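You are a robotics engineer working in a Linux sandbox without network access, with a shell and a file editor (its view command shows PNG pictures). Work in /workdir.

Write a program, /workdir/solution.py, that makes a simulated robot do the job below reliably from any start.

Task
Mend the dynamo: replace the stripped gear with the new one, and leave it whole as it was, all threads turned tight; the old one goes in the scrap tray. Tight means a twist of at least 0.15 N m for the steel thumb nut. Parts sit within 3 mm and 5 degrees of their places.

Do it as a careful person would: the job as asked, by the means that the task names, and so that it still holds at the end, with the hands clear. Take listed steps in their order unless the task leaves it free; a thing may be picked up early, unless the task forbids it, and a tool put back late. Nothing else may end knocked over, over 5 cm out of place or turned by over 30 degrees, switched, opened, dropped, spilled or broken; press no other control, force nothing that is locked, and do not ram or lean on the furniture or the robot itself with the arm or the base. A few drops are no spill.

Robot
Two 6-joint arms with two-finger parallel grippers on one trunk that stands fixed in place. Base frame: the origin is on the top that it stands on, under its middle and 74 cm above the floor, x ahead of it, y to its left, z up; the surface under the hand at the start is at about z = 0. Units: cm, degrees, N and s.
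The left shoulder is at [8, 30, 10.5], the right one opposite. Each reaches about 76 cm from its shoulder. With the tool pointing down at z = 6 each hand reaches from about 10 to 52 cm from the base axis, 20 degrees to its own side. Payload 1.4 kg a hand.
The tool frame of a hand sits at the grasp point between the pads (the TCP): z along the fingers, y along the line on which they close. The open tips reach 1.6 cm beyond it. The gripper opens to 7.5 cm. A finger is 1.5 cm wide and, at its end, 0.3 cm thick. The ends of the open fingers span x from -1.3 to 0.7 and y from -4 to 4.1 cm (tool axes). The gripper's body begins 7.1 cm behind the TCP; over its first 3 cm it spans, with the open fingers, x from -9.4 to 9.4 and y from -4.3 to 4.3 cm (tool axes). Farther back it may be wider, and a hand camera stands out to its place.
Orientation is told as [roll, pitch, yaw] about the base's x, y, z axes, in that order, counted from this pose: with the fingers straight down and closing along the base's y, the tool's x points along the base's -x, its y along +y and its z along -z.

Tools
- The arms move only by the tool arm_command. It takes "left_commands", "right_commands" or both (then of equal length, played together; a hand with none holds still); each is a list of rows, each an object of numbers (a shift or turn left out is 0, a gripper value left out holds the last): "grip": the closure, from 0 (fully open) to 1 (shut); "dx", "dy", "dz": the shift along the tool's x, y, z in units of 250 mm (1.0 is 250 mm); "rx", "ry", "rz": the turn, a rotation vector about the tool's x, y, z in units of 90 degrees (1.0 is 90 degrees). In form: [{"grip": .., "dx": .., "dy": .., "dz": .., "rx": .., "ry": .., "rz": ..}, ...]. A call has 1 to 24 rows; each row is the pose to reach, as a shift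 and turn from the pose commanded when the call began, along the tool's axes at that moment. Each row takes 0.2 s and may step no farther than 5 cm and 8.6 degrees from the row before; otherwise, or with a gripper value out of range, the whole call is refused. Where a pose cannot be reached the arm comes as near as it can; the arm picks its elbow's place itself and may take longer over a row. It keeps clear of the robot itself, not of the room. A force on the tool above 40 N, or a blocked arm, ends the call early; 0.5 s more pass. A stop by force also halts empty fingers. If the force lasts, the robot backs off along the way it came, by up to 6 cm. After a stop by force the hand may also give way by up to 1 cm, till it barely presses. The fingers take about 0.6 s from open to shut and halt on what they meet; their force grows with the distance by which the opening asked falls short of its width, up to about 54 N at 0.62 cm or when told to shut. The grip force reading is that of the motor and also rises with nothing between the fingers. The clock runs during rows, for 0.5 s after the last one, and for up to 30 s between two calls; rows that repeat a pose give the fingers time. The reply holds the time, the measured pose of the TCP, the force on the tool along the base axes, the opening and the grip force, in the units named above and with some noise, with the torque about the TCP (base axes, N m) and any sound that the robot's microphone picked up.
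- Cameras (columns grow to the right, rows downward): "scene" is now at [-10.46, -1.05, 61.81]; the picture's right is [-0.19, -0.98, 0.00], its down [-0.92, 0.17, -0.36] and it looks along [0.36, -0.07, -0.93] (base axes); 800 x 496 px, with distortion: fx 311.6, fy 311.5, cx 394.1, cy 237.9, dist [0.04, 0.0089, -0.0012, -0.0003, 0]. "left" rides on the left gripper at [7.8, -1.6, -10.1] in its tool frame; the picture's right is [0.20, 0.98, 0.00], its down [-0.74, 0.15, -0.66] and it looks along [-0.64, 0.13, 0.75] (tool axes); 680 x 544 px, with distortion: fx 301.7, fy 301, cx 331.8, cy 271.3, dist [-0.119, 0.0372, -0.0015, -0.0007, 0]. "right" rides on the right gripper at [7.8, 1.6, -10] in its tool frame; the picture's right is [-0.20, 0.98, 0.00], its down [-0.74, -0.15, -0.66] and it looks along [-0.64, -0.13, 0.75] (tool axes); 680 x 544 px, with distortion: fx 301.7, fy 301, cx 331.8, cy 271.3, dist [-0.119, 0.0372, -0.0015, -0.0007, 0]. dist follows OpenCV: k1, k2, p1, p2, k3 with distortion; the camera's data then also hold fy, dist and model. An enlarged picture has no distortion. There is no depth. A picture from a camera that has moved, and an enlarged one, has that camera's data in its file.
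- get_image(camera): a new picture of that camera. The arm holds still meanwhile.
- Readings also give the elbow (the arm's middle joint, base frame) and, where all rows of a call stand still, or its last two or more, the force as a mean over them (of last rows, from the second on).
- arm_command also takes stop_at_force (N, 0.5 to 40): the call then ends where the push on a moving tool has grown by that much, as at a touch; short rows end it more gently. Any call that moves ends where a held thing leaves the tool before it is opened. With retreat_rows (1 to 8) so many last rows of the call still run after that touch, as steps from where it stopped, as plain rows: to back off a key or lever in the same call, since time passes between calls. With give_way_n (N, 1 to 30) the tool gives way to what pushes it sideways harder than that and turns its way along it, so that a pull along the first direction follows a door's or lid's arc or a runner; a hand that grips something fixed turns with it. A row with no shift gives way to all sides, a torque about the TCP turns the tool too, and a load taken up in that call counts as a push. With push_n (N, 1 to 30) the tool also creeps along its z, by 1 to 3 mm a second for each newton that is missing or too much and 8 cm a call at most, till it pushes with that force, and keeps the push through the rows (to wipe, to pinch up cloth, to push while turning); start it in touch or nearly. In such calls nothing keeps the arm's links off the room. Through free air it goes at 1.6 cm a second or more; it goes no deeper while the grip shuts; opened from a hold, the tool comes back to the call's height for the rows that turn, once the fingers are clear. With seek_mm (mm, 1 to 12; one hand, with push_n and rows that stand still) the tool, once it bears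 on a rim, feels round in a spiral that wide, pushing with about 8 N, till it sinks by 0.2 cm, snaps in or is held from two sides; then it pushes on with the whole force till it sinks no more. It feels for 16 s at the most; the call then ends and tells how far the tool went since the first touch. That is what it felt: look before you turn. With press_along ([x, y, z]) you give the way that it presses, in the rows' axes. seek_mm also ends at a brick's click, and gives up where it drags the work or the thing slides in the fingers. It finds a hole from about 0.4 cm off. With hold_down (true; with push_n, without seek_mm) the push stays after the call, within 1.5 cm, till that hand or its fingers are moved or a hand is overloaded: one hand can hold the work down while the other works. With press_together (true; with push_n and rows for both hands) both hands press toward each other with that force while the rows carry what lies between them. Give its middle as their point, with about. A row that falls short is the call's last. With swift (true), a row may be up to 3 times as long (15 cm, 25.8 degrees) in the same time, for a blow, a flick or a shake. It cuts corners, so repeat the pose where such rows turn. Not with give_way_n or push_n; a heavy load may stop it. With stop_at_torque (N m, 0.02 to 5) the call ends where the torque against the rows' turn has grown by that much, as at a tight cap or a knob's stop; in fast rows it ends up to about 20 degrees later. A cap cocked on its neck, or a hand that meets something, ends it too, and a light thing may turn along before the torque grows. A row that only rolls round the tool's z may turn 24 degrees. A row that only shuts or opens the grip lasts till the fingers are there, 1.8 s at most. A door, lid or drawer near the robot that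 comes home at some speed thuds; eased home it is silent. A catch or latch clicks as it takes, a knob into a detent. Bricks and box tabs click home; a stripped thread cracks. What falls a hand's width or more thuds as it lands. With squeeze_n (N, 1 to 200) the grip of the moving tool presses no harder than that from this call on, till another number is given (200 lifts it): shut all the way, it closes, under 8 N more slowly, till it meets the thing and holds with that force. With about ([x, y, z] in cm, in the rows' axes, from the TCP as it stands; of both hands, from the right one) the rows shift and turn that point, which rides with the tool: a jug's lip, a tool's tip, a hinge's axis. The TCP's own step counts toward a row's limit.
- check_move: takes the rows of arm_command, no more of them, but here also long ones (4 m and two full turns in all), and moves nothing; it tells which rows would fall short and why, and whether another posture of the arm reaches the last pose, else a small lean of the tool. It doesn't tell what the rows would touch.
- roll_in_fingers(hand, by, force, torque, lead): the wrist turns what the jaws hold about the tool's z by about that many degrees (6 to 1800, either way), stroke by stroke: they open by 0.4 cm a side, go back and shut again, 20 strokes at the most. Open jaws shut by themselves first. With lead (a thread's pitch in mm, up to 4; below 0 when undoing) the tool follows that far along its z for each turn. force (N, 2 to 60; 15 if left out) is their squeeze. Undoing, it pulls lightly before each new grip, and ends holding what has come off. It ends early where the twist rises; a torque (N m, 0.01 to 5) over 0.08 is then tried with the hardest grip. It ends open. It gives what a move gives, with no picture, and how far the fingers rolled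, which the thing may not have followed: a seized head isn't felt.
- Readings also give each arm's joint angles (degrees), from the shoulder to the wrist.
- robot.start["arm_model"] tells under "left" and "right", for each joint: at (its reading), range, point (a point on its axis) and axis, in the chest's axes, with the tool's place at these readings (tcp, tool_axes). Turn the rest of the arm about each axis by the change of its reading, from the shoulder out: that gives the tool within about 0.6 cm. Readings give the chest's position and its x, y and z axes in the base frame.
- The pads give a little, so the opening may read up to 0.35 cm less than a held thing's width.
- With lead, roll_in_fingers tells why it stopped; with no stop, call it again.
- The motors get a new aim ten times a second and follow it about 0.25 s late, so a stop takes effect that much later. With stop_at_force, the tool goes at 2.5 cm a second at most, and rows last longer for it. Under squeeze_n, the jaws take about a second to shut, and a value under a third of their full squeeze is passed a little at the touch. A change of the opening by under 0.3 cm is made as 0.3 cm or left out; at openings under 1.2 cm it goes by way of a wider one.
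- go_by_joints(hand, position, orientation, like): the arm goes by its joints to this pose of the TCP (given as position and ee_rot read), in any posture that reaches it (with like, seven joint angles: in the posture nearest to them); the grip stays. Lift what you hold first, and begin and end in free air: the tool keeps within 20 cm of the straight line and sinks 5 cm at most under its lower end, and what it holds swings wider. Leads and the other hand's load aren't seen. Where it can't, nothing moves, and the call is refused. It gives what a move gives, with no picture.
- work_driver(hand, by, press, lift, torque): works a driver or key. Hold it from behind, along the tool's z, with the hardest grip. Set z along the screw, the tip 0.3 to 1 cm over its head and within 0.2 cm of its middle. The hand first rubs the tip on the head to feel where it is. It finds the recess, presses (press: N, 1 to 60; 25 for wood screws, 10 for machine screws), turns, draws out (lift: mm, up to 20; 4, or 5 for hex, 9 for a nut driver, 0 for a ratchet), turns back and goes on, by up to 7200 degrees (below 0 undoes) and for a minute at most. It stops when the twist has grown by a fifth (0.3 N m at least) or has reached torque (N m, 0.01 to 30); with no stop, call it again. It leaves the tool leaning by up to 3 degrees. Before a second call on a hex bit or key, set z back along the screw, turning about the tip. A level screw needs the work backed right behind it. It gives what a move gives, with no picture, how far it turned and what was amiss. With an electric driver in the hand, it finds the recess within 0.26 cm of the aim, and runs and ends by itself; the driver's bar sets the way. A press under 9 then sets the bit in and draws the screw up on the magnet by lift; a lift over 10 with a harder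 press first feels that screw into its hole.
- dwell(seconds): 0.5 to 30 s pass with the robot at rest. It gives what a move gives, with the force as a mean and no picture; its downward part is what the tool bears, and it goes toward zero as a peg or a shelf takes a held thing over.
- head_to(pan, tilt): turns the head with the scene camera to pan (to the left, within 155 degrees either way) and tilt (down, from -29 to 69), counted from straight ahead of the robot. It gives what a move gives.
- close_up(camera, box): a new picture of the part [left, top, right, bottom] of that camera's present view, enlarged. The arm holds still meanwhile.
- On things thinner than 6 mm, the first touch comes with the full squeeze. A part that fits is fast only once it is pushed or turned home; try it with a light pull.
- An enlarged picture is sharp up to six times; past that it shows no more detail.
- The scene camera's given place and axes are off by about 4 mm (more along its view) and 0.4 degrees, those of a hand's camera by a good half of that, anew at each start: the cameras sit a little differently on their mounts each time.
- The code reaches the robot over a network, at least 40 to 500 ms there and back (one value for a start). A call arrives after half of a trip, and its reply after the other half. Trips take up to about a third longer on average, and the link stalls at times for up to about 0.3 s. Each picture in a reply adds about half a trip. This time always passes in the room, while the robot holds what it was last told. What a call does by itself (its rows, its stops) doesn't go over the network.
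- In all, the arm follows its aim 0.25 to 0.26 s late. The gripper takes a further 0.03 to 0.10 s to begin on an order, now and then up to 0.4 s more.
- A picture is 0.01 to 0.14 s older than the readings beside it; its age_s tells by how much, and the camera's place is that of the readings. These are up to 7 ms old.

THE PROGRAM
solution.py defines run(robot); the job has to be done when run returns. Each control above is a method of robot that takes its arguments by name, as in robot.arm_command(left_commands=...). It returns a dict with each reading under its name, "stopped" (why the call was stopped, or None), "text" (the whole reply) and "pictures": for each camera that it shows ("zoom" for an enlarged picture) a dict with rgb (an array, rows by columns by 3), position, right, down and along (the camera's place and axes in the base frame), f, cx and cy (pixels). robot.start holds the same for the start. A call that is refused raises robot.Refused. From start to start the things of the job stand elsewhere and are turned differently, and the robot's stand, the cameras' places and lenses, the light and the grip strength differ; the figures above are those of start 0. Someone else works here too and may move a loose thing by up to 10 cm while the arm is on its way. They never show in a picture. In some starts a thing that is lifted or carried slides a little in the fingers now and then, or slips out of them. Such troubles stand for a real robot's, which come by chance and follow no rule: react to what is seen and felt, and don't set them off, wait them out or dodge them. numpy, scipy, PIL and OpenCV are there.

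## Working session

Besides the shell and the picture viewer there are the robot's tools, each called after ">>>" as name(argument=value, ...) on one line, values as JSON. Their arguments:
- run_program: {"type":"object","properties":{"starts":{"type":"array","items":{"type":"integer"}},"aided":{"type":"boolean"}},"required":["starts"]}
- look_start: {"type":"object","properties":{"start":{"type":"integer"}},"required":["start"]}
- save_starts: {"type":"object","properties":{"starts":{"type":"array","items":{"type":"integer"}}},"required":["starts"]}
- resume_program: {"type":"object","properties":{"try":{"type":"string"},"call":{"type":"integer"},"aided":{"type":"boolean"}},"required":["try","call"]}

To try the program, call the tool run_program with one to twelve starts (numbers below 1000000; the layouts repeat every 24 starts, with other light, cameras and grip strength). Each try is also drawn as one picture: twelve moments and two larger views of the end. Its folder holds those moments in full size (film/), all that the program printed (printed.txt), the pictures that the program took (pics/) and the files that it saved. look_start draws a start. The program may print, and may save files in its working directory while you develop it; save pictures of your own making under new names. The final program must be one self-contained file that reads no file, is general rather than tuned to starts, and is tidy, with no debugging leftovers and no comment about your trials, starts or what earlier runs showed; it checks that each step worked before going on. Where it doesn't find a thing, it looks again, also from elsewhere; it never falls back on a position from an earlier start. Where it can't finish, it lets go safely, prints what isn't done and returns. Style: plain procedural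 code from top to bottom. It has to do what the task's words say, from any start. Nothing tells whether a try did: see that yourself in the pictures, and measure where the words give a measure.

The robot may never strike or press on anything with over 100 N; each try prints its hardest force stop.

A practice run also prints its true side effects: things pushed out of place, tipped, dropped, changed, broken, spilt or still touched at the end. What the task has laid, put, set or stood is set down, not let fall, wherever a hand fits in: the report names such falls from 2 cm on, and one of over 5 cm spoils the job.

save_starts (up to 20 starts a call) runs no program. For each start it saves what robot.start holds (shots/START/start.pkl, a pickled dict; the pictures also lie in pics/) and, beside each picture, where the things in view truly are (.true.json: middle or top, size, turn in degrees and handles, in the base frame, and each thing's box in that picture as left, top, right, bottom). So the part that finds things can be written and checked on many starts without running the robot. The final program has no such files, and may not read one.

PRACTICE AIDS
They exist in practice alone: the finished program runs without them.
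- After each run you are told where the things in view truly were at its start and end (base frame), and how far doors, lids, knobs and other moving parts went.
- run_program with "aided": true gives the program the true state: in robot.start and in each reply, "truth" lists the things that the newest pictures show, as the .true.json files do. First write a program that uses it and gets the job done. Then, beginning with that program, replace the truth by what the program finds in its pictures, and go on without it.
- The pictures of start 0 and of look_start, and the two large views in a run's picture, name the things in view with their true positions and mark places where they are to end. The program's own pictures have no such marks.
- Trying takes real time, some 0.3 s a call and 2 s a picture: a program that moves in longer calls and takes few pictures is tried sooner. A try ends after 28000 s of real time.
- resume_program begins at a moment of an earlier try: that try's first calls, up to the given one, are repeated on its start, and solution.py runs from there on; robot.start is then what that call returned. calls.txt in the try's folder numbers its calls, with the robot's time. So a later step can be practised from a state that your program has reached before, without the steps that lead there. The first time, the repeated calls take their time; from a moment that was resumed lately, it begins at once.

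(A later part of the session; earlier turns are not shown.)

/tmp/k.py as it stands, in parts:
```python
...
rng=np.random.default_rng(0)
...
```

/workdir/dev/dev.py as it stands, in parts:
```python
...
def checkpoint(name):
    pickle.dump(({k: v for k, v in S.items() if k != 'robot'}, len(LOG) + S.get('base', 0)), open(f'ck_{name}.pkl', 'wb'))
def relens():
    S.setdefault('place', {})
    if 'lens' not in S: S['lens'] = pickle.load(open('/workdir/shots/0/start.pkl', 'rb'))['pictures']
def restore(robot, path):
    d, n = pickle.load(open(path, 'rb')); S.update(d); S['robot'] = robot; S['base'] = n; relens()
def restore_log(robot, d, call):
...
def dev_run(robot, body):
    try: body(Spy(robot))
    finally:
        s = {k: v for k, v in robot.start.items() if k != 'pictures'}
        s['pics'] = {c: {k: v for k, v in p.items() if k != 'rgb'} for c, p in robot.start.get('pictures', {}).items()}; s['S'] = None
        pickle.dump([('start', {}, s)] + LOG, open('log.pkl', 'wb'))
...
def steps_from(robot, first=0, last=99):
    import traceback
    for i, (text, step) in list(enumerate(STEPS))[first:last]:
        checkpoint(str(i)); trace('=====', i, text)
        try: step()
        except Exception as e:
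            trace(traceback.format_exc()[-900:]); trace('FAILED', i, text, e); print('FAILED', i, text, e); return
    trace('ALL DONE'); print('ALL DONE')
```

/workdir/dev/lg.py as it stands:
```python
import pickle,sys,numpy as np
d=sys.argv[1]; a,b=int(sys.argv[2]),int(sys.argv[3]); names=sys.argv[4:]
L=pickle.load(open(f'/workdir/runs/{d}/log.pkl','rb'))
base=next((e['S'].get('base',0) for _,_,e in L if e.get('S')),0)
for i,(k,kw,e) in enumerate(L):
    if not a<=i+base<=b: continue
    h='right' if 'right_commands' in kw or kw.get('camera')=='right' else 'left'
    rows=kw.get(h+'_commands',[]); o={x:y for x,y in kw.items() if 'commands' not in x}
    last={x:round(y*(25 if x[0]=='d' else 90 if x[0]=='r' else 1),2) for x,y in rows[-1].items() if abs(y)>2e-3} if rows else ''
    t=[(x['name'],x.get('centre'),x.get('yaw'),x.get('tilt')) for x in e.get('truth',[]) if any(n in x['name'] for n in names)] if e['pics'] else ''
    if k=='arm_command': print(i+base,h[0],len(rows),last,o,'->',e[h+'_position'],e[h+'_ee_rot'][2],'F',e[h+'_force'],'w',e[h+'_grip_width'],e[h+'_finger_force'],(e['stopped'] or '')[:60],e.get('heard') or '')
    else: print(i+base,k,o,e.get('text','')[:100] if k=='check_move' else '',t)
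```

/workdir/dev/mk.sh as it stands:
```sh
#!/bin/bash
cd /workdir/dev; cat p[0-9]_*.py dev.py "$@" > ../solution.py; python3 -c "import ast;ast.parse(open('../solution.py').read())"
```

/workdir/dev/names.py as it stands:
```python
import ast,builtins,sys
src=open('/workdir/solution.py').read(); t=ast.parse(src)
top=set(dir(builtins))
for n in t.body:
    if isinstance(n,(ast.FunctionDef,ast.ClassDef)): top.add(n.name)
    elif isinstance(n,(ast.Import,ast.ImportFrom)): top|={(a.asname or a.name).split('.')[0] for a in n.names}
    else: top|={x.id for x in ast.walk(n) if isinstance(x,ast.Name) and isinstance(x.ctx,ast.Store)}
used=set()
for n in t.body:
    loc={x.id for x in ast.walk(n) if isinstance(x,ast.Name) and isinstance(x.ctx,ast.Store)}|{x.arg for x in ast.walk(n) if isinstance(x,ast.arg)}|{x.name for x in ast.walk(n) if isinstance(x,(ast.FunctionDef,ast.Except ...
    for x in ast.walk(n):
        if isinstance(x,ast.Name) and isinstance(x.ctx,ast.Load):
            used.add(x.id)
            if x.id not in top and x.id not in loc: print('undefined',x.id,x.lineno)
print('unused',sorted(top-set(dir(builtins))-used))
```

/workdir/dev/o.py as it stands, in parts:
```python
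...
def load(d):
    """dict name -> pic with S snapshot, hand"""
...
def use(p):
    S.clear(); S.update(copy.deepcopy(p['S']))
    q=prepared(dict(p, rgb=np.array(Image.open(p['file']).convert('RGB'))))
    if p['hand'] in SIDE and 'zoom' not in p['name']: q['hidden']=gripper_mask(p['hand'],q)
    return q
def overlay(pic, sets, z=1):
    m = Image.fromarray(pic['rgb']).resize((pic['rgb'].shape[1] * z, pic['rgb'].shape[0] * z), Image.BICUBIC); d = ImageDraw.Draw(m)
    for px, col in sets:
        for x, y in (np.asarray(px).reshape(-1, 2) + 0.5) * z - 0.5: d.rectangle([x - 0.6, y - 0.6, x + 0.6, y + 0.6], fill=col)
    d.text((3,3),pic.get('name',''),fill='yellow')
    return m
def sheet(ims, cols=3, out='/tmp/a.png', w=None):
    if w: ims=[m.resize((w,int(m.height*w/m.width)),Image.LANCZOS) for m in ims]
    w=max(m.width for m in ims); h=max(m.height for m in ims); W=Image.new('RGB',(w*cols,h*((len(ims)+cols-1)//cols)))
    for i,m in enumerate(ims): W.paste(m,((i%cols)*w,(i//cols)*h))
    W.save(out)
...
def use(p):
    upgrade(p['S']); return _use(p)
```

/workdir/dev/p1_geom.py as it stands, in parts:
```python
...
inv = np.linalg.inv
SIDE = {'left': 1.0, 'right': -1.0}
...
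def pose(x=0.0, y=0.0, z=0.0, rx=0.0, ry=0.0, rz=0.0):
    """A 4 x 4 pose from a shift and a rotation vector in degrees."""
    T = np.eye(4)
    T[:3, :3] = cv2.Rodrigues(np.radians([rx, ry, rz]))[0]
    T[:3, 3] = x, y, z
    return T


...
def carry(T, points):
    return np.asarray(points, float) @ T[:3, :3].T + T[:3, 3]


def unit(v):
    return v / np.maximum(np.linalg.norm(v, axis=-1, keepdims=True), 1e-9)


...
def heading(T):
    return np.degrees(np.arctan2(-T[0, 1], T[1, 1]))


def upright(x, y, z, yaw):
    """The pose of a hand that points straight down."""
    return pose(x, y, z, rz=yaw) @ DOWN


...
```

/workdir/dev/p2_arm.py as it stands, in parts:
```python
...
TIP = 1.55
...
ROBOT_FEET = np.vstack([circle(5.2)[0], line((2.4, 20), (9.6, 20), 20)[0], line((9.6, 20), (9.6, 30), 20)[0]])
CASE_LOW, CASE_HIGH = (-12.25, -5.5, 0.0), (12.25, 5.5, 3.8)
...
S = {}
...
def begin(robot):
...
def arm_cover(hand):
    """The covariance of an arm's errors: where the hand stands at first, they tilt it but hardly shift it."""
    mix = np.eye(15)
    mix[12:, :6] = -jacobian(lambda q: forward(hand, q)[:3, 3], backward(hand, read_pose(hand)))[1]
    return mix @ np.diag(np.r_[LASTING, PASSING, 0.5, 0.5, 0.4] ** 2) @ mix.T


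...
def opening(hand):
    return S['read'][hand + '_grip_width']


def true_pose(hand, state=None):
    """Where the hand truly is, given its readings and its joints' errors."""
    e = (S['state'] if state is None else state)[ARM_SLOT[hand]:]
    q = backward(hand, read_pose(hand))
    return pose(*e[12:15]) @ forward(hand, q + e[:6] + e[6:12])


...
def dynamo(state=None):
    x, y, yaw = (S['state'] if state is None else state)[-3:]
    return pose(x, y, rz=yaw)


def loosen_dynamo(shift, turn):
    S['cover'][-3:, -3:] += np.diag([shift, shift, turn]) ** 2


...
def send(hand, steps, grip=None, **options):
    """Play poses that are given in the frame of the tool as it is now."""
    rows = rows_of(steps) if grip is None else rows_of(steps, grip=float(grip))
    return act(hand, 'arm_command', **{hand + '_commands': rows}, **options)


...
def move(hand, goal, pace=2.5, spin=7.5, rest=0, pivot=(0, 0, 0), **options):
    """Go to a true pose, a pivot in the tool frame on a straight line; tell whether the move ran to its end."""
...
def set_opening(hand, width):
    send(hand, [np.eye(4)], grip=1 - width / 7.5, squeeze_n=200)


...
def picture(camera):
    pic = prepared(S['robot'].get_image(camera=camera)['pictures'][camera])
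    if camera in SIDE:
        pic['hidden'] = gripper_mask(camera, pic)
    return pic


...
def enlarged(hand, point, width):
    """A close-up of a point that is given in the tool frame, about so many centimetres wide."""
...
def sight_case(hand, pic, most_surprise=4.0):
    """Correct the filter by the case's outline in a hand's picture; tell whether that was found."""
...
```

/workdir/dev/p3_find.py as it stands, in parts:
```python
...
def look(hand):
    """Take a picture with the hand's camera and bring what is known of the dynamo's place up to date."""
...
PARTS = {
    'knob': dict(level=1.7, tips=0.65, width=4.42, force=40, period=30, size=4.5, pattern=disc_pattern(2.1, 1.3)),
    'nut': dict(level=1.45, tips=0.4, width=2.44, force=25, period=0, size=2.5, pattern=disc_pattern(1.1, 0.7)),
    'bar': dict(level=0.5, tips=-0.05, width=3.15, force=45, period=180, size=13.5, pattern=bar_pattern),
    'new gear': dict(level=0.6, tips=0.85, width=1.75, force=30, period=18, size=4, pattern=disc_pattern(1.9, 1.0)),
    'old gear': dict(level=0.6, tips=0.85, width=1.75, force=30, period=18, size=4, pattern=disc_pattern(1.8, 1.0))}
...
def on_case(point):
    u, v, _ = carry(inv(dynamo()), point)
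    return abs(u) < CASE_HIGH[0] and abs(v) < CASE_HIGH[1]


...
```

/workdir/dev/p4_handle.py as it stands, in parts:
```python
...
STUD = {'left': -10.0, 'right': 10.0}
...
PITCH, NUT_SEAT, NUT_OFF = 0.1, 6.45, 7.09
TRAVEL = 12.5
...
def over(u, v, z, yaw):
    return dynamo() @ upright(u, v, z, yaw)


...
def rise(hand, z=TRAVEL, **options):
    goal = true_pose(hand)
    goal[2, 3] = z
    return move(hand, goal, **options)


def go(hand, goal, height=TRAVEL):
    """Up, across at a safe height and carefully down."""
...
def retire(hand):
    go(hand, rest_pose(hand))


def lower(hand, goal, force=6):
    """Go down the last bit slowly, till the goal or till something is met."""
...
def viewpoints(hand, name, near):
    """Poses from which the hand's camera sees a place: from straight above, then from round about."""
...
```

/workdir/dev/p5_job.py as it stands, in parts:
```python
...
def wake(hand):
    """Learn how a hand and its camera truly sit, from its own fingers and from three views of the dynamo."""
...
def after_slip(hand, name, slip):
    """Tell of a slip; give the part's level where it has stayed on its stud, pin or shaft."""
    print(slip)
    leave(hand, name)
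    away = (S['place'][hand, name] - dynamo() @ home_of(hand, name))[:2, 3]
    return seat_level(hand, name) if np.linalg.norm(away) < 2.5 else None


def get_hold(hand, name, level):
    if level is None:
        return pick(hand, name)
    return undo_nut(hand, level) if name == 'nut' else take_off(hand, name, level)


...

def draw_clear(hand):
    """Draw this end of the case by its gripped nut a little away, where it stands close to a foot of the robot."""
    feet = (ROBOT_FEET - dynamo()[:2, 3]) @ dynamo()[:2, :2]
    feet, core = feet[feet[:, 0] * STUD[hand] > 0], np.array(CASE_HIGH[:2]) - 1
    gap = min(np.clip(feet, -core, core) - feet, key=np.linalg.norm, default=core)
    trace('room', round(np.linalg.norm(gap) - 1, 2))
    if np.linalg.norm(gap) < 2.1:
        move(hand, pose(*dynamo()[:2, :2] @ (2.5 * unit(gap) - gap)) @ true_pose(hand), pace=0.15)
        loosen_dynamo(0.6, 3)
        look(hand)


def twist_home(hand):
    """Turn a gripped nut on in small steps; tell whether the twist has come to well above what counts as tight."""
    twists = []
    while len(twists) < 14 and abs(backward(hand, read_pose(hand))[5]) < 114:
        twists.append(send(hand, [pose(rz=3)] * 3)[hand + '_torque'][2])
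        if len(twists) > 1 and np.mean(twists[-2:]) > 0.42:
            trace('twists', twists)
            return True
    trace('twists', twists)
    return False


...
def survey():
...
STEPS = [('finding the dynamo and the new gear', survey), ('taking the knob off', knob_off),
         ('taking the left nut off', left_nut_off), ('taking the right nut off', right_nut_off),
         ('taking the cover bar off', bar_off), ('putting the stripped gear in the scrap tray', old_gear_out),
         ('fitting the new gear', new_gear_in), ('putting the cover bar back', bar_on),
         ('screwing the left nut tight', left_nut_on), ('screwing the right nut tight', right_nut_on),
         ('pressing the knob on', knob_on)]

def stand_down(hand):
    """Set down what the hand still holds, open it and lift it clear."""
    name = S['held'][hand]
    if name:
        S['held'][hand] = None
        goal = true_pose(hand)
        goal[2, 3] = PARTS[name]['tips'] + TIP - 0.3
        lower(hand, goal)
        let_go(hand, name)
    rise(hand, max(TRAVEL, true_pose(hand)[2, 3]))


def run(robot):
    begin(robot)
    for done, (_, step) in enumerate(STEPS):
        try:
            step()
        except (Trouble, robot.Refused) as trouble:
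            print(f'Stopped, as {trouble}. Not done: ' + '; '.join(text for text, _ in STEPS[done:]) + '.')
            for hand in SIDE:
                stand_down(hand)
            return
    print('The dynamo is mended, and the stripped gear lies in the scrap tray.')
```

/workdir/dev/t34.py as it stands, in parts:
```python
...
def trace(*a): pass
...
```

```bash
cd /workdir/dev; python3 lg.py 027_start15 208 237 "bar" "cover" | cut -c1-250; python3 lg.py 027_start28 335 346 "nut0" | cut -c1-250
```

```text
208 get_image {'camera': 'left'}  [('cover bar', [14.5, 8.2, 6.2], -93.0, 0)]
209 l 3 {'grip': 1.0} {'squeeze_n': 45} -> [15.12, 7.73, 8.1] -94.2 F [-0.5, 2.8, 0.5] w 3.12 42.0  
210 l 7 {'dz': -2.09} {} -> [15.15, 7.83, 10.06] -94.3 F [-0.2, -1.1, -2.6] w 3.12 41.7  
211 get_image {'camera': 'left'}  [('cover bar', [14.6, 8.1, 8.1], -93.0, 0)]
212 l 1 {'dz': -1.45} {} -> [15.2, 7.87, 11.48] -94.2 F [-0.2, -0.3, -2.2] w 3.12 42.1  
213 l 1 {} {} -> [15.21, 7.85, 11.48] -94.3 F [0.6, 0.6, -2.7] w 3.12 41.7  
214 l 7 {'dx': 14.29, 'dy': 4.87, 'dz': 0.14, 'rx': -0.18, 'ry': 0.6, 'rz': -3.18} {} -> [21.12, 21.58, 11.51] -90.6 F [1.8, -2.0, 0.9] w 3.12 41.5  
215 l 8 {'dx': 18.19, 'dy': -0.58, 'dz': 0.1, 'rx': 1.13, 'ry': 1.58, 'rz': -27.48} {} -> [20.82, 36.54, 11.62] -68.7 F [-0.3, -0.9, -1.1] w 0.0 40.8 stopped in row 7 (left hand): the held thing left the tool;  
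216 l 1 {'grip': 0.34} {'squeeze_n': 200} -> [20.84, 36.52, 11.62] -68.7 F [-0.6, 0.1, -0.5] w 4.95 0.1  
217 l 1 {} {} -> [20.84, 36.52, 11.62] -68.7 F [-0.9, -0.3, -0.1] w 4.95 0.0  
218 l 1 {'grip': 0.34} {'squeeze_n': 200} -> [20.84, 36.52, 11.62] -68.7 F [-0.9, 0.2, -0.2] w 4.95 0.1  
219 l 1 {'dx': 0.07, 'dz': -1.31, 'ry': -0.31} {} -> [20.72, 36.58, 12.91] -68.7 F [-0.8, -1.1, -1.0] w 4.95 0.0  
220 get_image {'camera': 'left'}  [('cover bar', [20.0, 32.6, 1.5], -61.0, 0)]
221 check_move {} every row is in reach 
222 l 2 {'dx': -3.5, 'dy': -2.03, 'rx': -0.49, 'rz': -7.22} {} -> [20.19, 32.43, 12.88] -61.8 F [3.5, 1.2, 1.9] w 4.95 0.0  
223 l 3 {'dy': -0.12, 'dz': 7.05, 'ry': 0.44, 'rz': -0.37} {} -> [20.25, 32.59, 5.85] -61.2 F [-0.8, 0.3, 2.3] w 4.95 0.0  
224 get_image {'camera': 'left'}  [('cover bar', [20.0, 32.6, 1.5], -61.0, 0)]
225 l 6 {'dx': 0.11, 'dz': 2.82, 'rz': 1.09} {'stop_at_force': 15} -> [20.09, 32.96, 3.05] -61.9 F [0.4, -1.4, 2.1] w 4.95 0.3  
226 l 7 {'dx': -0.25, 'dz': 1.01, 'rz': 0.39} {'stop_at_force': 10} -> [20.06, 32.93, 3.06] -62.0 F [2.4, 0.1, 1.4] w 4.95 0.0 stopped in row 3 (left hand): the force on the tool changed  
227 l 3 {'grip': 1.0} {'squeeze_n': 45} -> [20.1, 32.93, 3.05] -62.3 F [2.2, 0.3, 1.5] w 3.12 42.0  
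228 l 2 {'dz': -0.98} {} -> [20.11, 32.91, 3.94] -62.4 F [-0.1, 1.4, -2.0] w 3.12 41.6  
229 get_image {'camera': 'left'}  [('cover bar', [20.0, 32.6, 2.3], -61.0, 0)]
230 close_up {'camera': 'left', 'box': [255, 123, 433, 265]}  [('cover bar', [20.0, 32.6, 2.3], -61.0, 0)]
231 l 3 {'dx': 0.27, 'dy': 0.12, 'dz': -7.38} {} -> [20.03, 32.99, 11.34] -62.4 F [0.9, -0.1, 0.9] w 0.0 1.6 stopped in row 3 (left hand): the held thing left the tool;  
232 l 1 {'grip': 0.34} {'squeeze_n': 200} -> [20.04, 32.98, 11.34] -62.5 F [0.5, 0.2, 0.4] w 4.9 0.1  
233 l 1 {} {} -> [20.04, 32.98, 11.34] -62.5 F [-0.2, 0.4, -0.3] w 4.9 0.1  
234 l 1 {'grip': 0.34} {'squeeze_n': 200} -> [20.04, 32.98, 11.34] -62.5 F [-0.7, 0.4, 0.1] w 4.9 0.1  
235 l 1 {'dx': -0.06, 'dy': 0.48, 'dz': -1.48, 'rx': 0.31} {} -> [20.48, 33.01, 12.85] -62.3 F [-3.2, -0.9, -2.8] w 4.9 0.1  
236 get_image {'camera': 'left'}  [('cover bar', [19.9, 32.4, 1.5], -60.0, 0)]
237 l 2 {'dx': 2.86, 'dy': 0.37, 'dz': 0.17, 'rx': 0.28, 'ry': 0.26} {} -> [19.44, 35.8, 12.75] -62.3 F [1.3, 0.7, 1.9] w 4.9 0.0  
335 l 7 {'dy': -0.06, 'dz': 0.98} {'stop_at_force': 10} -> [18.05, 16.61, 5.95] 21.4 F [0.1, 1.0, 1.2] w 4.23 0.0  
336 l 3 {'grip': 1.0} {'squeeze_n': 25} -> [18.03, 16.59, 5.9] 21.4 F [0.1, -0.5, 0.8] w 2.45 21.1  
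337 l 3 {'dz': -2.04} {} -> [18.02, 16.59, 7.87] 21.3 F [0.4, -0.5, -2.0] w 2.45 20.9  
338 close_up {'camera': 'left', 'box': [270, 205, 383, 296]}  []
339 l 2 {'dz': -2.85} {} -> [18.06, 16.64, 10.78] 21.3 F [-3.0, 1.8, -2.5] w 2.03 0.0  
340 l 7 {'dx': 3.63, 'dy': 0.94, 'dz': -0.16, 'ry': 0.34, 'rz': -45.47} {} -> [17.97, 16.6, 10.81] 21.8 F [1.8, -1.0, 1.5] w 0.0 41.2 stopped in row 1 (left hand): the held thing left the tool;  
341 l 1 {'grip': 0.43} {'squeeze_n': 200} -> [17.96, 16.61, 10.81] 21.8 F [-0.1, 0.3, 0.6] w 4.23 0.1  
342 l 1 {'dz': -0.41} {} -> [17.97, 16.58, 11.18] 21.8 F [0.5, 1.0, -1.5] w 4.23 0.0  
343 l 1 {'grip': 0.43} {'squeeze_n': 200} -> [17.98, 16.57, 11.18] 21.7 F [0.9, 0.1, -0.6] w 4.23 0.2  
344 l 1 {'dz': -1.55, 'rz': 0.32} {} -> [17.84, 16.65, 12.68] 21.7 F [0.4, 1.7, -2.8] w 4.23 0.0  
345 get_image {'camera': 'left'}  []
346 l 3 {'dx': 5.75, 'dy': 1.38, 'dz': -0.17, 'ry': 0.48, 'rz': 0.26} {} -> [12.1, 15.75, 12.71] 21.1 F [-0.3, 1.5, -1.5] w 4.23 0.0  
```

```bash
cd /workdir/runs; python3 - <<'E'
import glob,re,numpy as np,collections
D=collections.defaultdict(list)
for f in sorted(glob.glob('02[67]_start*/trace.txt')):
    prev=None
    for l in open(f):
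        m=re.search(r'\] closely (.*?) ([\d.]+) \[(.*)\]',l)
        if m: v=np.array(m.group(3).split(),float); D['closely '+m.group(1)].append(float(m.group(2))); D['dz '+m.group(1)].append(v[2]-(3.8 if v[2]>2.5 else 0))
        m=re.search(r'\] spot (.*?) ([\d.]+) ([\d.]+) \[',l)
        if m: D['spot '+m.group(1)].append(float(m.group(3)))
        m=re.search(r'\] in hand (.*?) ([\d.]+) ([\d.]+) \[',l)
        if m: D['hand '+m.group(1)].append(float(m.group(3)))
        m=re.search(r'\] on axis (.*?) ([\d.]+) \[',l)
        if m: D['axis '+m.group(1)].append(float(m.group(2)))
for k in sorted(D):
    v=np.sort(D[k]); print(k,len(v),v[:7].round(2),np.median(v).round(2),v[-2:].round(2))
E
python3 - <<'E'
import json
for t in json.load(open('/workdir/shots/0/pics/000_scene.true.json')) if __import__('os').path.exists('/workdir/shots/0/pics/000_scene.true.json') else []:
    print(t)
E
ls /workdir/shots/0 /workdir/shots/0/pics
```

```text
axis bar 18 [0.89 0.91 0.92 0.92 0.92 0.92 0.92] 0.93 [0.96 0.96]
axis knob 17 [0.67 0.67 0.68 0.69 0.7  0.71 0.71] 0.72 [0.73 0.73]
axis new gear 18 [0.62 0.66 0.66 0.69 0.69 0.7  0.7 ] 0.74 [0.76 0.77]
axis nut 39 [0.12 0.16 0.17 0.18 0.34 0.73 0.73] 0.84 [0.93 0.95]
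closely bar 21 [0.7  0.85 0.99 1.   1.   1.   1.  ] 1.0 [1. 1.]
closely knob 19 [0.07 0.08 0.65 0.66 0.68 0.68 0.68] 0.69 [0.72 0.74]
closely new gear 19 [0.8  0.81 0.81 0.81 0.81 0.81 0.81] 0.82 [0.84 0.85]
closely nut 36 [0.66 0.78 0.8  0.8  0.82 0.82 0.83] 0.88 [0.98 1.  ]
dz bar 21 [-0.53 -0.39 -0.32 -0.27 -0.24 -0.24 -0.22] -0.16 [0.27 1.04]
dz knob 19 [-0.25 -0.16 -0.15 -0.15 -0.08 -0.07 -0.07] -0.05 [0.06 0.2 ]
dz new gear 19 [0.09 0.13 0.16 0.17 0.19 0.21 0.23] 0.27 [0.49 0.54]
dz nut 36 [-0.41 -0.2  -0.08 -0.06 -0.05 -0.05 -0.05] 0.0 [0.05 0.08]
hand bar 77 [0.7  0.72 0.72 0.72 0.73 0.73 0.73] 0.88 [0.94 0.94]
hand knob 68 [0.61 0.61 0.62 0.62 0.62 0.62 0.63] 0.67 [0.7 0.7]
hand new gear 74 [0.49 0.49 0.49 0.5  0.5  0.5  0.5 ] 0.61 [0.66 0.68]
hand nut 116 [0.48 0.48 0.51 0.55 0.57 0.58 0.58] 0.89 [0.95 0.95]
spot bar 58 [0.18 0.23 0.25 0.26 0.27 0.29 0.3 ] 0.48 [1. 1.]
spot knob 20 [0.1  0.72 0.75 0.76 0.76 0.76 0.77] 0.78 [0.84 0.89]
spot new gear 40 [0.68 0.72 0.72 0.72 0.72 0.73 0.73] 0.75 [0.79 0.79]
spot nut 65 [0.09 0.11 0.12 0.17 0.22 0.24 0.24] 0.78 [0.92 0.92]
spot old gear 18 [0.52 0.55 0.56 0.57 0.58 0.59 0.59] 0.59 [0.66 0.66]
time_s
things
/workdir/shots/0:
pics
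start.pkl

/workdir/shots/0/pics:
000_left.json
000_left.png
000_left.true.json
000_right.json
000_right.png
000_right.true.json
000_scene.json
000_scene.png
000_scene.true.json
```

```bash
cd /workdir; python3 - <<'E'
import json
for t in json.load(open('/workdir/shots/0/pics/000_scene.true.json'))['things']:
    print({k:v for k,v in t.items() if k!='box'})
E
grep -B4 -A3 "closely knob 0.0" runs/02[67]*/trace.txt | cut -c1-200
```

```text
{'name': 'dynamo case', 'centre': [19.1, 4.2, 3.6], 'size': [24.5, 11.0, 7.1], 'yaw': -77.0, 'tilt': 0, 'foot_top_z': [0.0, 7.1]}
{'name': 'large gear', 'centre': [18.4, 7.7, 5.7], 'size': [6.3, 6.3, 3.4], 'yaw': -77.0, 'tilt': 0, 'foot_top_z': [4.0, 7.5]}
{'name': 'new gear', 'centre': [21.0, 31.0, 1.3], 'size': [4.3, 4.3, 1.8], 'yaw': 90.0, 'tilt': 0, 'foot_top_z': [0.4, 2.2]}
{'name': 'cover bar', 'centre': [19.1, 4.2, 6.2], 'size': [23.0, 3.2, 0.5], 'yaw': -77.0, 'tilt': 0, 'foot_top_z': [6.0, 6.5]}
{'name': 'steel thumb nut', 'centre': [16.9, 14.0, 7.2], 'size': [2.5, 2.5, 1.4], 'yaw': -77.0, 'tilt': 0, 'foot_top_z': [6.4, 7.9]}
{'name': 'steel thumb nut', 'centre': [21.3, -5.5, 7.2], 'size': [2.5, 2.5, 1.4], 'yaw': -77.0, 'tilt': 0, 'foot_top_z': [6.4, 7.9]}
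{'name': 'hand knob', 'centre': [18.4, 7.7, 7.8], 'size': [4.6, 4.6, 2.2], 'yaw': -77.0, 'tilt': 0, 'foot_top_z': [6.7, 8.9]}
{'name': 'stripped gear', 'centre': [19.6, 2.8, 4.9], 'size': [4.3, 3.9, 1.8], 'yaw': -68.0, 'tilt': 0, 'foot_top_z': [4.0, 5.8]}
{'name': 'scrap tray inside', 'top': [21.4, -21.1, 0.4], 'size': [11.0, 10.0], 'yaw': -90.0}
{'name': 'spares tray', 'centre': [21.0, 31.0, 0.6], 'size': [11.0, 11.0, 1.2], 'yaw': -90.0, 'tilt': 0, 'foot_top_z': [0.0, 1.2]}
{'name': 'scrap tray', 'centre': [21.4, -21.1, 1.2], 'size': [12.0, 11.0, 2.4], 'yaw': -90.0, 'tilt': 0, 'foot_top_z': [0.0, 2.4]}
{'name': 'dynamo leaflet', 'centre': [39.5, 0.1, 13.3], 'size': [42.0, 19.3, 26.5], 'yaw': -91.0, 'tilt': 0, 'foot_top_z': [0.0, 26.5]}
{'name': 'tape measure', 'centre': [65.0, -43.0, 3.3], 'size': [7.2, 3.2, 6.7], 'yaw': -70.0, 'tilt': 1, 'foot_top_z': [0.0, 6.7]}
{'name': 'offcut bin', 'centre': [62.0, -58.0, 6.3], 'size': [15.0, 23.5, 12.5], 'yaw': -90.0, 'tilt': 0, 'foot_top_z': [0.0, 12.5], 'handles': [[50.6, -58.0, 6.5]]}
{'name': 'orange t-shirt', 'centre': [28.9, 64.7, 3.1], 'corners': [[19.6, 59.8, 0.1], [38.7, 57.0, 1.8], [37.8, 66.8, 7.4], [21.8, 75.1, 0.2]], 'top_z': 10.1, 'own_corners': [[32.1, 65.8, 0.9], [29.5, 66.5, 0.1], [23.1, 73.3, 0.1], [31.6, 54.7, 0.2]], 'lies_open': 0.21, 'neck': [24.5, 63.0, 0.2]}
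{'name': 'magnifying glass', 'centre': [63.0, 66.0, 0.9], 'size': [19.0, 8.3, 1.8], 'yaw': -65.0, 'tilt': 0, 'foot_top_z': [0.0, 1.8], 'handles': [[61.0, 70.3, 0.9]]}
runs/026_start2/trace.txt-[504 817s w1482] on axis nut 0.82 [ 0.06  0.03 -0.05 -0.12  0.27 -1.71]
runs/026_start2/trace.txt-[506 822s w1485] ===== 10 pressing the knob on
runs/026_start2/trace.txt-[509 824s w1489] case left 0 surprise 0.0 [0. 0. 0. 0. 0. 0.]
runs/026_start2/trace.txt-[509 824s w1489] spot knob 0.99 0.78 [16.55 45.95  0.    0.    0.    0.  ] [16.46 45.95 -0.01 -0.    0.02  0.25]
runs/026_start2/trace.txt:[512 826s w1492] closely knob 0.08 [15.89 46.52  0.02 -0.01  0.01 -0.62]
runs/026_start2/trace.txt-[515 829s w1495] case left 0 surprise 0.0 [0. 0. 0. 0. 0. 0.]
runs/026_start2/trace.txt-[515 829s w1495] spot knob 0.84 0.76 [10.16 50.6   0.    0.    0.    0.25] [10.2  50.56 -0.   -0.01  0.    0.51]
runs/026_start2/trace.txt-[519 832s w1499] closely knob 0.68 [10.3  50.31  0.06  0.78  0.21  0.66]
--
runs/027_start25/trace.txt-[514 811s w1035] on axis nut 0.93 [ 0.02 -0.03  0.15  0.3  -0.02 -0.35]
runs/027_start25/trace.txt-[516 816s w1037] ===== 10 pressing the knob on
runs/027_start25/trace.txt-[519 819s w1039] case left 0 surprise 0.0 [0. 0. 0. 0. 0. 0.]
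runs/027_start25/trace.txt-[519 819s w1039] spot knob 1.0 0.81 [17.65 45.65  0.    0.    0.    0.  ] [17.49 45.65 -0.01  0.    0.03 -0.65]
runs/027_start25/trace.txt:[522 820s w1041] closely knob 0.07 [ 17.28  45.01  -0.05   0.05   0.2  -11.65]
runs/027_start25/trace.txt-[525 822s w1043] case left 0 surprise 0.0 [0. 0. 0. 0. 0. 0.]
runs/027_start25/trace.txt-[525 822s w1043] spot knob 0.6 0.1 [17.49 45.65 -0.01  0.    0.03 -0.65] [17.42 45.64 -0.01  0.    0.03 11.49]
runs/027_start25/trace.txt-[525 822s w1043] spot knob 0.53 0.75 [22.29 40.4   0.    0.    0.   -0.65] [22.23 40.44 -0.01  0.04  0.07 -0.89]
```

```bash
cd /workdir/dev; python3 - <<'E'
exec(open('o.py').read())
P=load('027_start28'); ims=[]
zs=[p for n,p in P.items() if 'zoom' in n]
print([(p['call'],p['hand'][0]) for p in zs])
want=[p for p in zs if 330<=p['call']<=362][:4]
P=load('027_start30'); zs=[p for n,p in P.items() if 'zoom' in n]; print([(p['call'],p['hand'][0]) for p in zs])
want+= [zs[0]]+[p for p in zs if p['call']>515][:1]
sheet([overlay(use(p),[]) for p in want],3,w=480)
E
```

```text
[(254, 'l'), (259, 'l'), (263, 'l'), (264, 'l'), (269, 'l'), (277, 'l'), (284, 'l'), (297, 'l'), (303, 'l'), (307, 'l'), (320, 'l'), (333, 'l'), (338, 'l'), (353, 'l'), (358, 'l'), (361, 'l'), (364, 'l'), (383, 'l'), (386, 'l'), (405, 'l'), (408, 'l'), (425, 'l'), (428, 'l'), (447, 'l'), (450, 'l'), (469, 'l'), (472, 'l')]
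[(249, 'l'), (254, 'l'), (258, 'l'), (259, 'l'), (265, 'l'), (281, 'l'), (287, 'l'), (300, 'l'), (306, 'l'), (310, 'l'), (317, 'l'), (330, 'l'), (335, 'l'), (338, 'l'), (341, 'l'), (417, 'l'), (425, 'r'), (430, 'r'), (433, 'r'), (436, 'r'), (515, 'r'), (523, 'l'), (528, 'l'), (533, 'l'), (536, 'l'), (540, 'l'), (550, 'l')]
```

View /tmp/a.png

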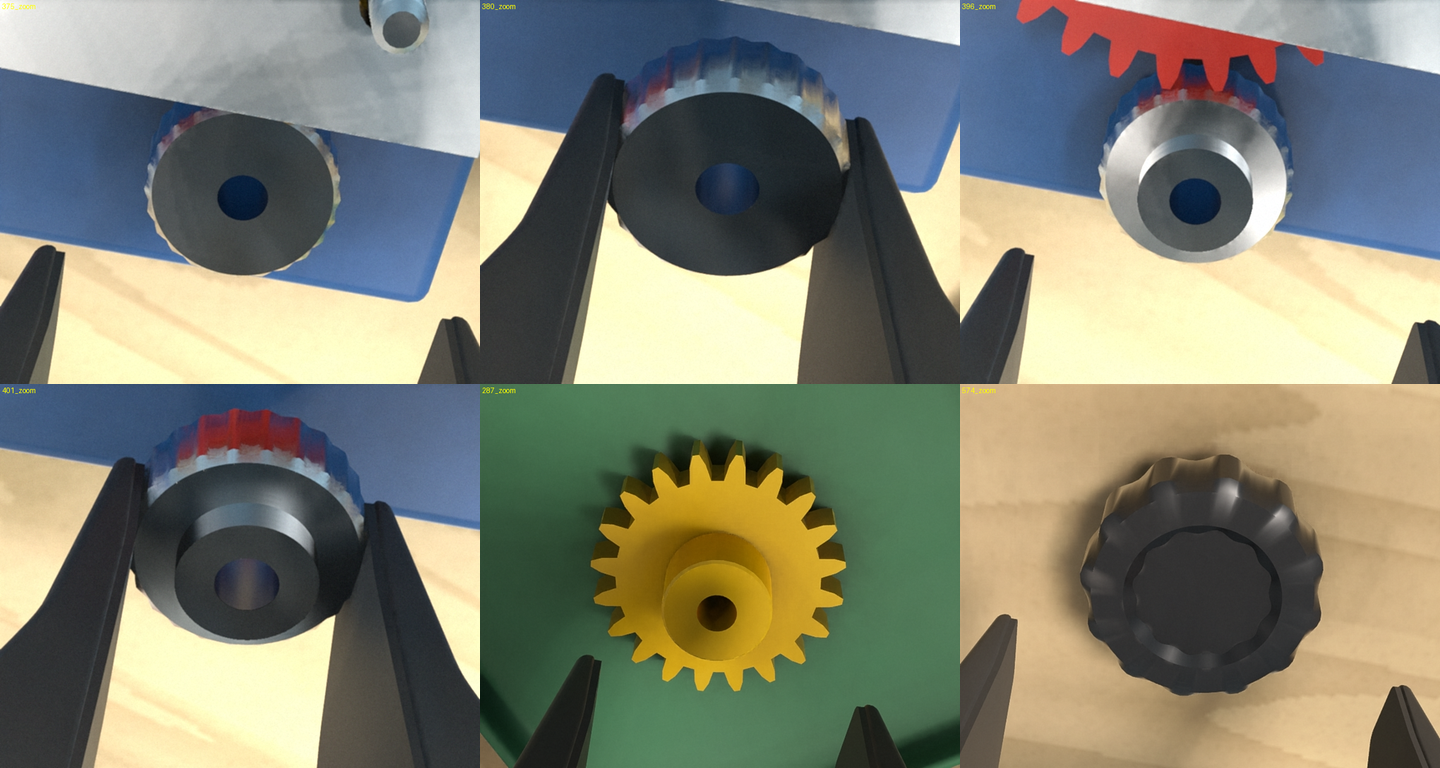

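```bash
cd /workdir/dev; python3 - <<'E'
s=open('p5_job.py').read()
a=s.index("def draw_clear"); b=s.index("def twist_home")
s=s[:a]+'''def draw_clear(hand):
    """Draw this end of the case by its gripped nut a little away, where it stands close to a foot of the robot."""
    for spring in (1.0, 2.0, 3.0, 4.0):
        feet = (ROBOT_FEET - dynamo()[:2, 3]) @ dynamo()[:2, :2]
        feet, core = feet[feet[:, 0] * STUD[hand] > 0], np.array(CASE_HIGH[:2]) - 1
        gap = min(np.clip(feet, -core, core) - feet, key=np.linalg.norm, default=core)
        trace('room', round(np.linalg.norm(gap) - 1, 2))
        if np.linalg.norm(gap) > 2.1:
            return
        move(hand, pose(*dynamo()[:2, :2] @ ((2.2 + spring) * unit(gap) - gap)) @ true_pose(hand), pace=0.25)
        send(hand, [np.eye(4)] * 2)
        loosen_dynamo(0.6, 3)
        look(hand)


'''+s[b:]
a=s.index("def stand_down")
s=s[:a]+'''def stand_down(hand):
    """Set down what the hand still holds, open it and lift it clear."""
    name, S['held'][hand] = S['held'][hand], None
    if name:
        goal = true_pose(hand)
        goal[2, 3] = PARTS[name]['tips'] + TIP - 0.3
        lower(hand, goal)
    set_opening(hand, min(opening(hand) + 1.8, 7.5))
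    rise(hand, max(TRAVEL, true_pose(hand)[2, 3]))


def run(robot):
    begin(robot)
    for done, (_, step) in enumerate(STEPS):
        try:
            step()
        except (Trouble, Slipped, robot.Refused) as trouble:
            print(f'Stopped, as {trouble}. Not done: ' + '; '.join(text for text, _ in STEPS[done:]) + '.')
            for hand in SIDE:
                stand_down(hand)
            return
    print('The dynamo is mended, and the stripped gear lies in the scrap tray.')
'''
open('p5_job.py','w').write(s)
s=open('dev.py').read()
s=s.replace("S['robot'] = robot; S['base'] = n; relens()","S['robot'] = robot; S['base'] = n; relens(); S.setdefault('doubt', {h: arm_cover(h) for h in SIDE})")
s=s.replace("print('FAILED', i, text, e); return","print('FAILED', i, text, e)\n        else: continue\n        for h in SIDE: stand_down(h)\n        return")
open('dev.py','w').write(s)
E
sed -n '/^def steps_from/,$p' dev.py; tail -12 ../runs/027_start28/trace.txt | cut -c1-200
cat > d1.py <<'E'
TN={'knob':'hand knob','nut':'steel thumb nut','bar':'cover bar','new gear':'new gear','old gear':'stripped gear'}
def truth_of(name,hand):
    ts=[t for t in S['read'].get('truth',[]) if t['name']==TN[name]]
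    ts=[t for t in ts if name!='nut' or np.linalg.norm(np.array(t['centre'][:2])-S.get('other',[99,99]))>0.5]
    return min(ts,key=lambda t:np.linalg.norm(np.array(t['centre'][:2])-true_pose(hand)[:2,3])) if ts else None
def peek(cam):
    S['read']=S['robot'].get_image(camera=cam)
def drop_at(hand,name,goal):
    go(hand,goal,goal[2,3]); S['heard']=''; S['held'][hand]=None
    at=true_pose(hand); set_opening(hand,PARTS[name]['width']+1.8); send(hand,[np.eye(4)]*3)
    S['place'][hand,name]=pose(*at[:2,3],rz=heading(at))
    rise(hand,13); peek(hand); t=truth_of(name,hand)
    if t is None: peek('scene'); t=truth_of(name,hand)
    if t is None: trace('DROP',name,at[:3,3].round(1),'unseen'); return None
    c=np.array(t['centre'])
    trace('DROP',name,'from',(inv(dynamo())@at)[:3,3].round(1),at[:2,3].round(1),'->',carry(inv(dynamo()),c).round(1),'moved',np.linalg.norm(c[:2]-at[:2,3]).round(1),'tilt',t['tilt'],t['foot_top_z'],S['heard'][:60])
    vs=viewpoints(hand,name,pose(*c[:2],rz=t['yaw']))
    for v in vs[:1]:
        go(hand,v); pic=picture(hand); sight_case(hand,pic)
        if name!='bar':
            enlarged(hand,carry(inv(true_pose(hand)),c),2.6*PARTS[name]['size'])
            if t['tilt']>3:
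                move(hand,pose(z=max(c[2]+5,9.5 if on_case(c) else 0)-v[2,3])@v)
                enlarged(hand,carry(inv(true_pose(hand)),c),2.2*PARTS[name]['size']); rise(hand)
    return t
def drops(hand,name,level,spots):
    for goal in spots:
        try:
            get_hold(hand,name,level); level=None
            if name=='bar': rise(hand,11)
            t=drop_at(hand,name,goal())
            if t is None or t['tilt']>3: return
        except Slipped as e: trace('REAL SLIP',e); level=after_slip(hand,name,e)
        except Trouble as e: trace('TROUBLE',name,e); stand_down(hand); return
def body(robot):
    begin(robot); rng=np.random.default_rng(int(robot.start['pictures']['scene']['rgb'].sum())); U=rng.uniform
    survey(); checkpoint('1')
    def between(a,b,z): f=U(0,1); p=a*(1-f)+b*f; return upright(*p[:2],z,heading(true_pose('left')))
    D=lambda u,v=0: carry(dynamo(),[u,v,0])
    def near_path(a,b,z,yaw): f=U(0,1); p=a*(1-f)+b*f; return upright(*p[:2],z,yaw[0]*(1-f)+yaw[1]*f)
    hd=heading(dynamo()); P=np.array([21,44,0.])
    drops('left','knob',6.65,[lambda:upright(21,U(40,46),12.5,45),lambda:near_path(np.array([22,22,0.]),np.array([22,40,0.]),12.5,(-30,20)),lambda:near_path(D(-3.5),D(-13),12,(hd,hd))])
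    S['other']=D(10)[:2]
    drops('left','nut',NUT_SEAT,[lambda:over(-9,3.2,10.5,60),lambda:over(U(-10,-9),U(0,3.2),10.5,40),lambda:over(-10+U(-.3,.3),U(-.3,.3),10.5,0)])
    retire('left'); wake('right'); S['other']=np.array([99,99])
    drops('right','nut',NUT_SEAT,[lambda:over(U(9,10),U(0,3.2),10.5,160),lambda:over(9,3.2,10.5,120)])
    retire('right')
    drops('left','bar',5.98,[lambda:near_path(np.array([21,22,0.]),np.array([21,40,0.]),11,(-90,-62)),lambda:near_path(D(0),np.array([21,22,0.]),11,(hd,-90))])
    retire('left')
    drops('right','old gear',4.0,[lambda:near_path(D(12),np.array([20,-17,0.]),11,(60,40)),lambda:near_path(D(1.5),D(12),11,(80,60))])
    retire('right')
    drops('left','new gear',None,[lambda:upright(21,U(24,34),11,0),lambda:near_path(D(1.5),D(-14),11,(hd,hd))])
    retire('left')
def run(robot): dev_run(robot,body)
E
./mk.sh d1.py; python3 names.py | head
```

```text
def steps_from(robot, first=0, last=99):
    import traceback
    for i, (text, step) in list(enumerate(STEPS))[first:last]:
        checkpoint(str(i)); trace('=====', i, text)
        try: step()
        except Exception as e:
            trace(traceback.format_exc()[-900:]); trace('FAILED', i, text, e); print('FAILED', i, text, e)
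        else: continue
        for h in SIDE: stand_down(h)
        return
    trace('ALL DONE'); print('ALL DONE')
    ~~~~~~~^^^^^^^^^^^^^^^^^^^^^^^^^^^
  File "solution.py", line 1365, in install
    put_on(hand, name, get_hold(hand, name, level))
    ~~~~~~^^^^^^^^^^^^^^^^^^^^^^^^^^^^^^^^^^^^^^^^^
  File "solution.py", line 1340, in put_nut_on
    start_nut(hand, held)
    ~~~~~~~~~^^^^^^^^^^^^
  File "solution.py", line 1295, in start_nut
    raise Trouble('a nut does not take on its thread')
<run_path>.Trouble: a nut does not take on its thread

[491 711s w967] FAILED 8 screwing the left nut tight a nut does not take on its thread
undefined DBG 694
unused ['os', 'restore', 'restore_log', 'run', 'steps_from', 'truth', 'zoom_at']
```

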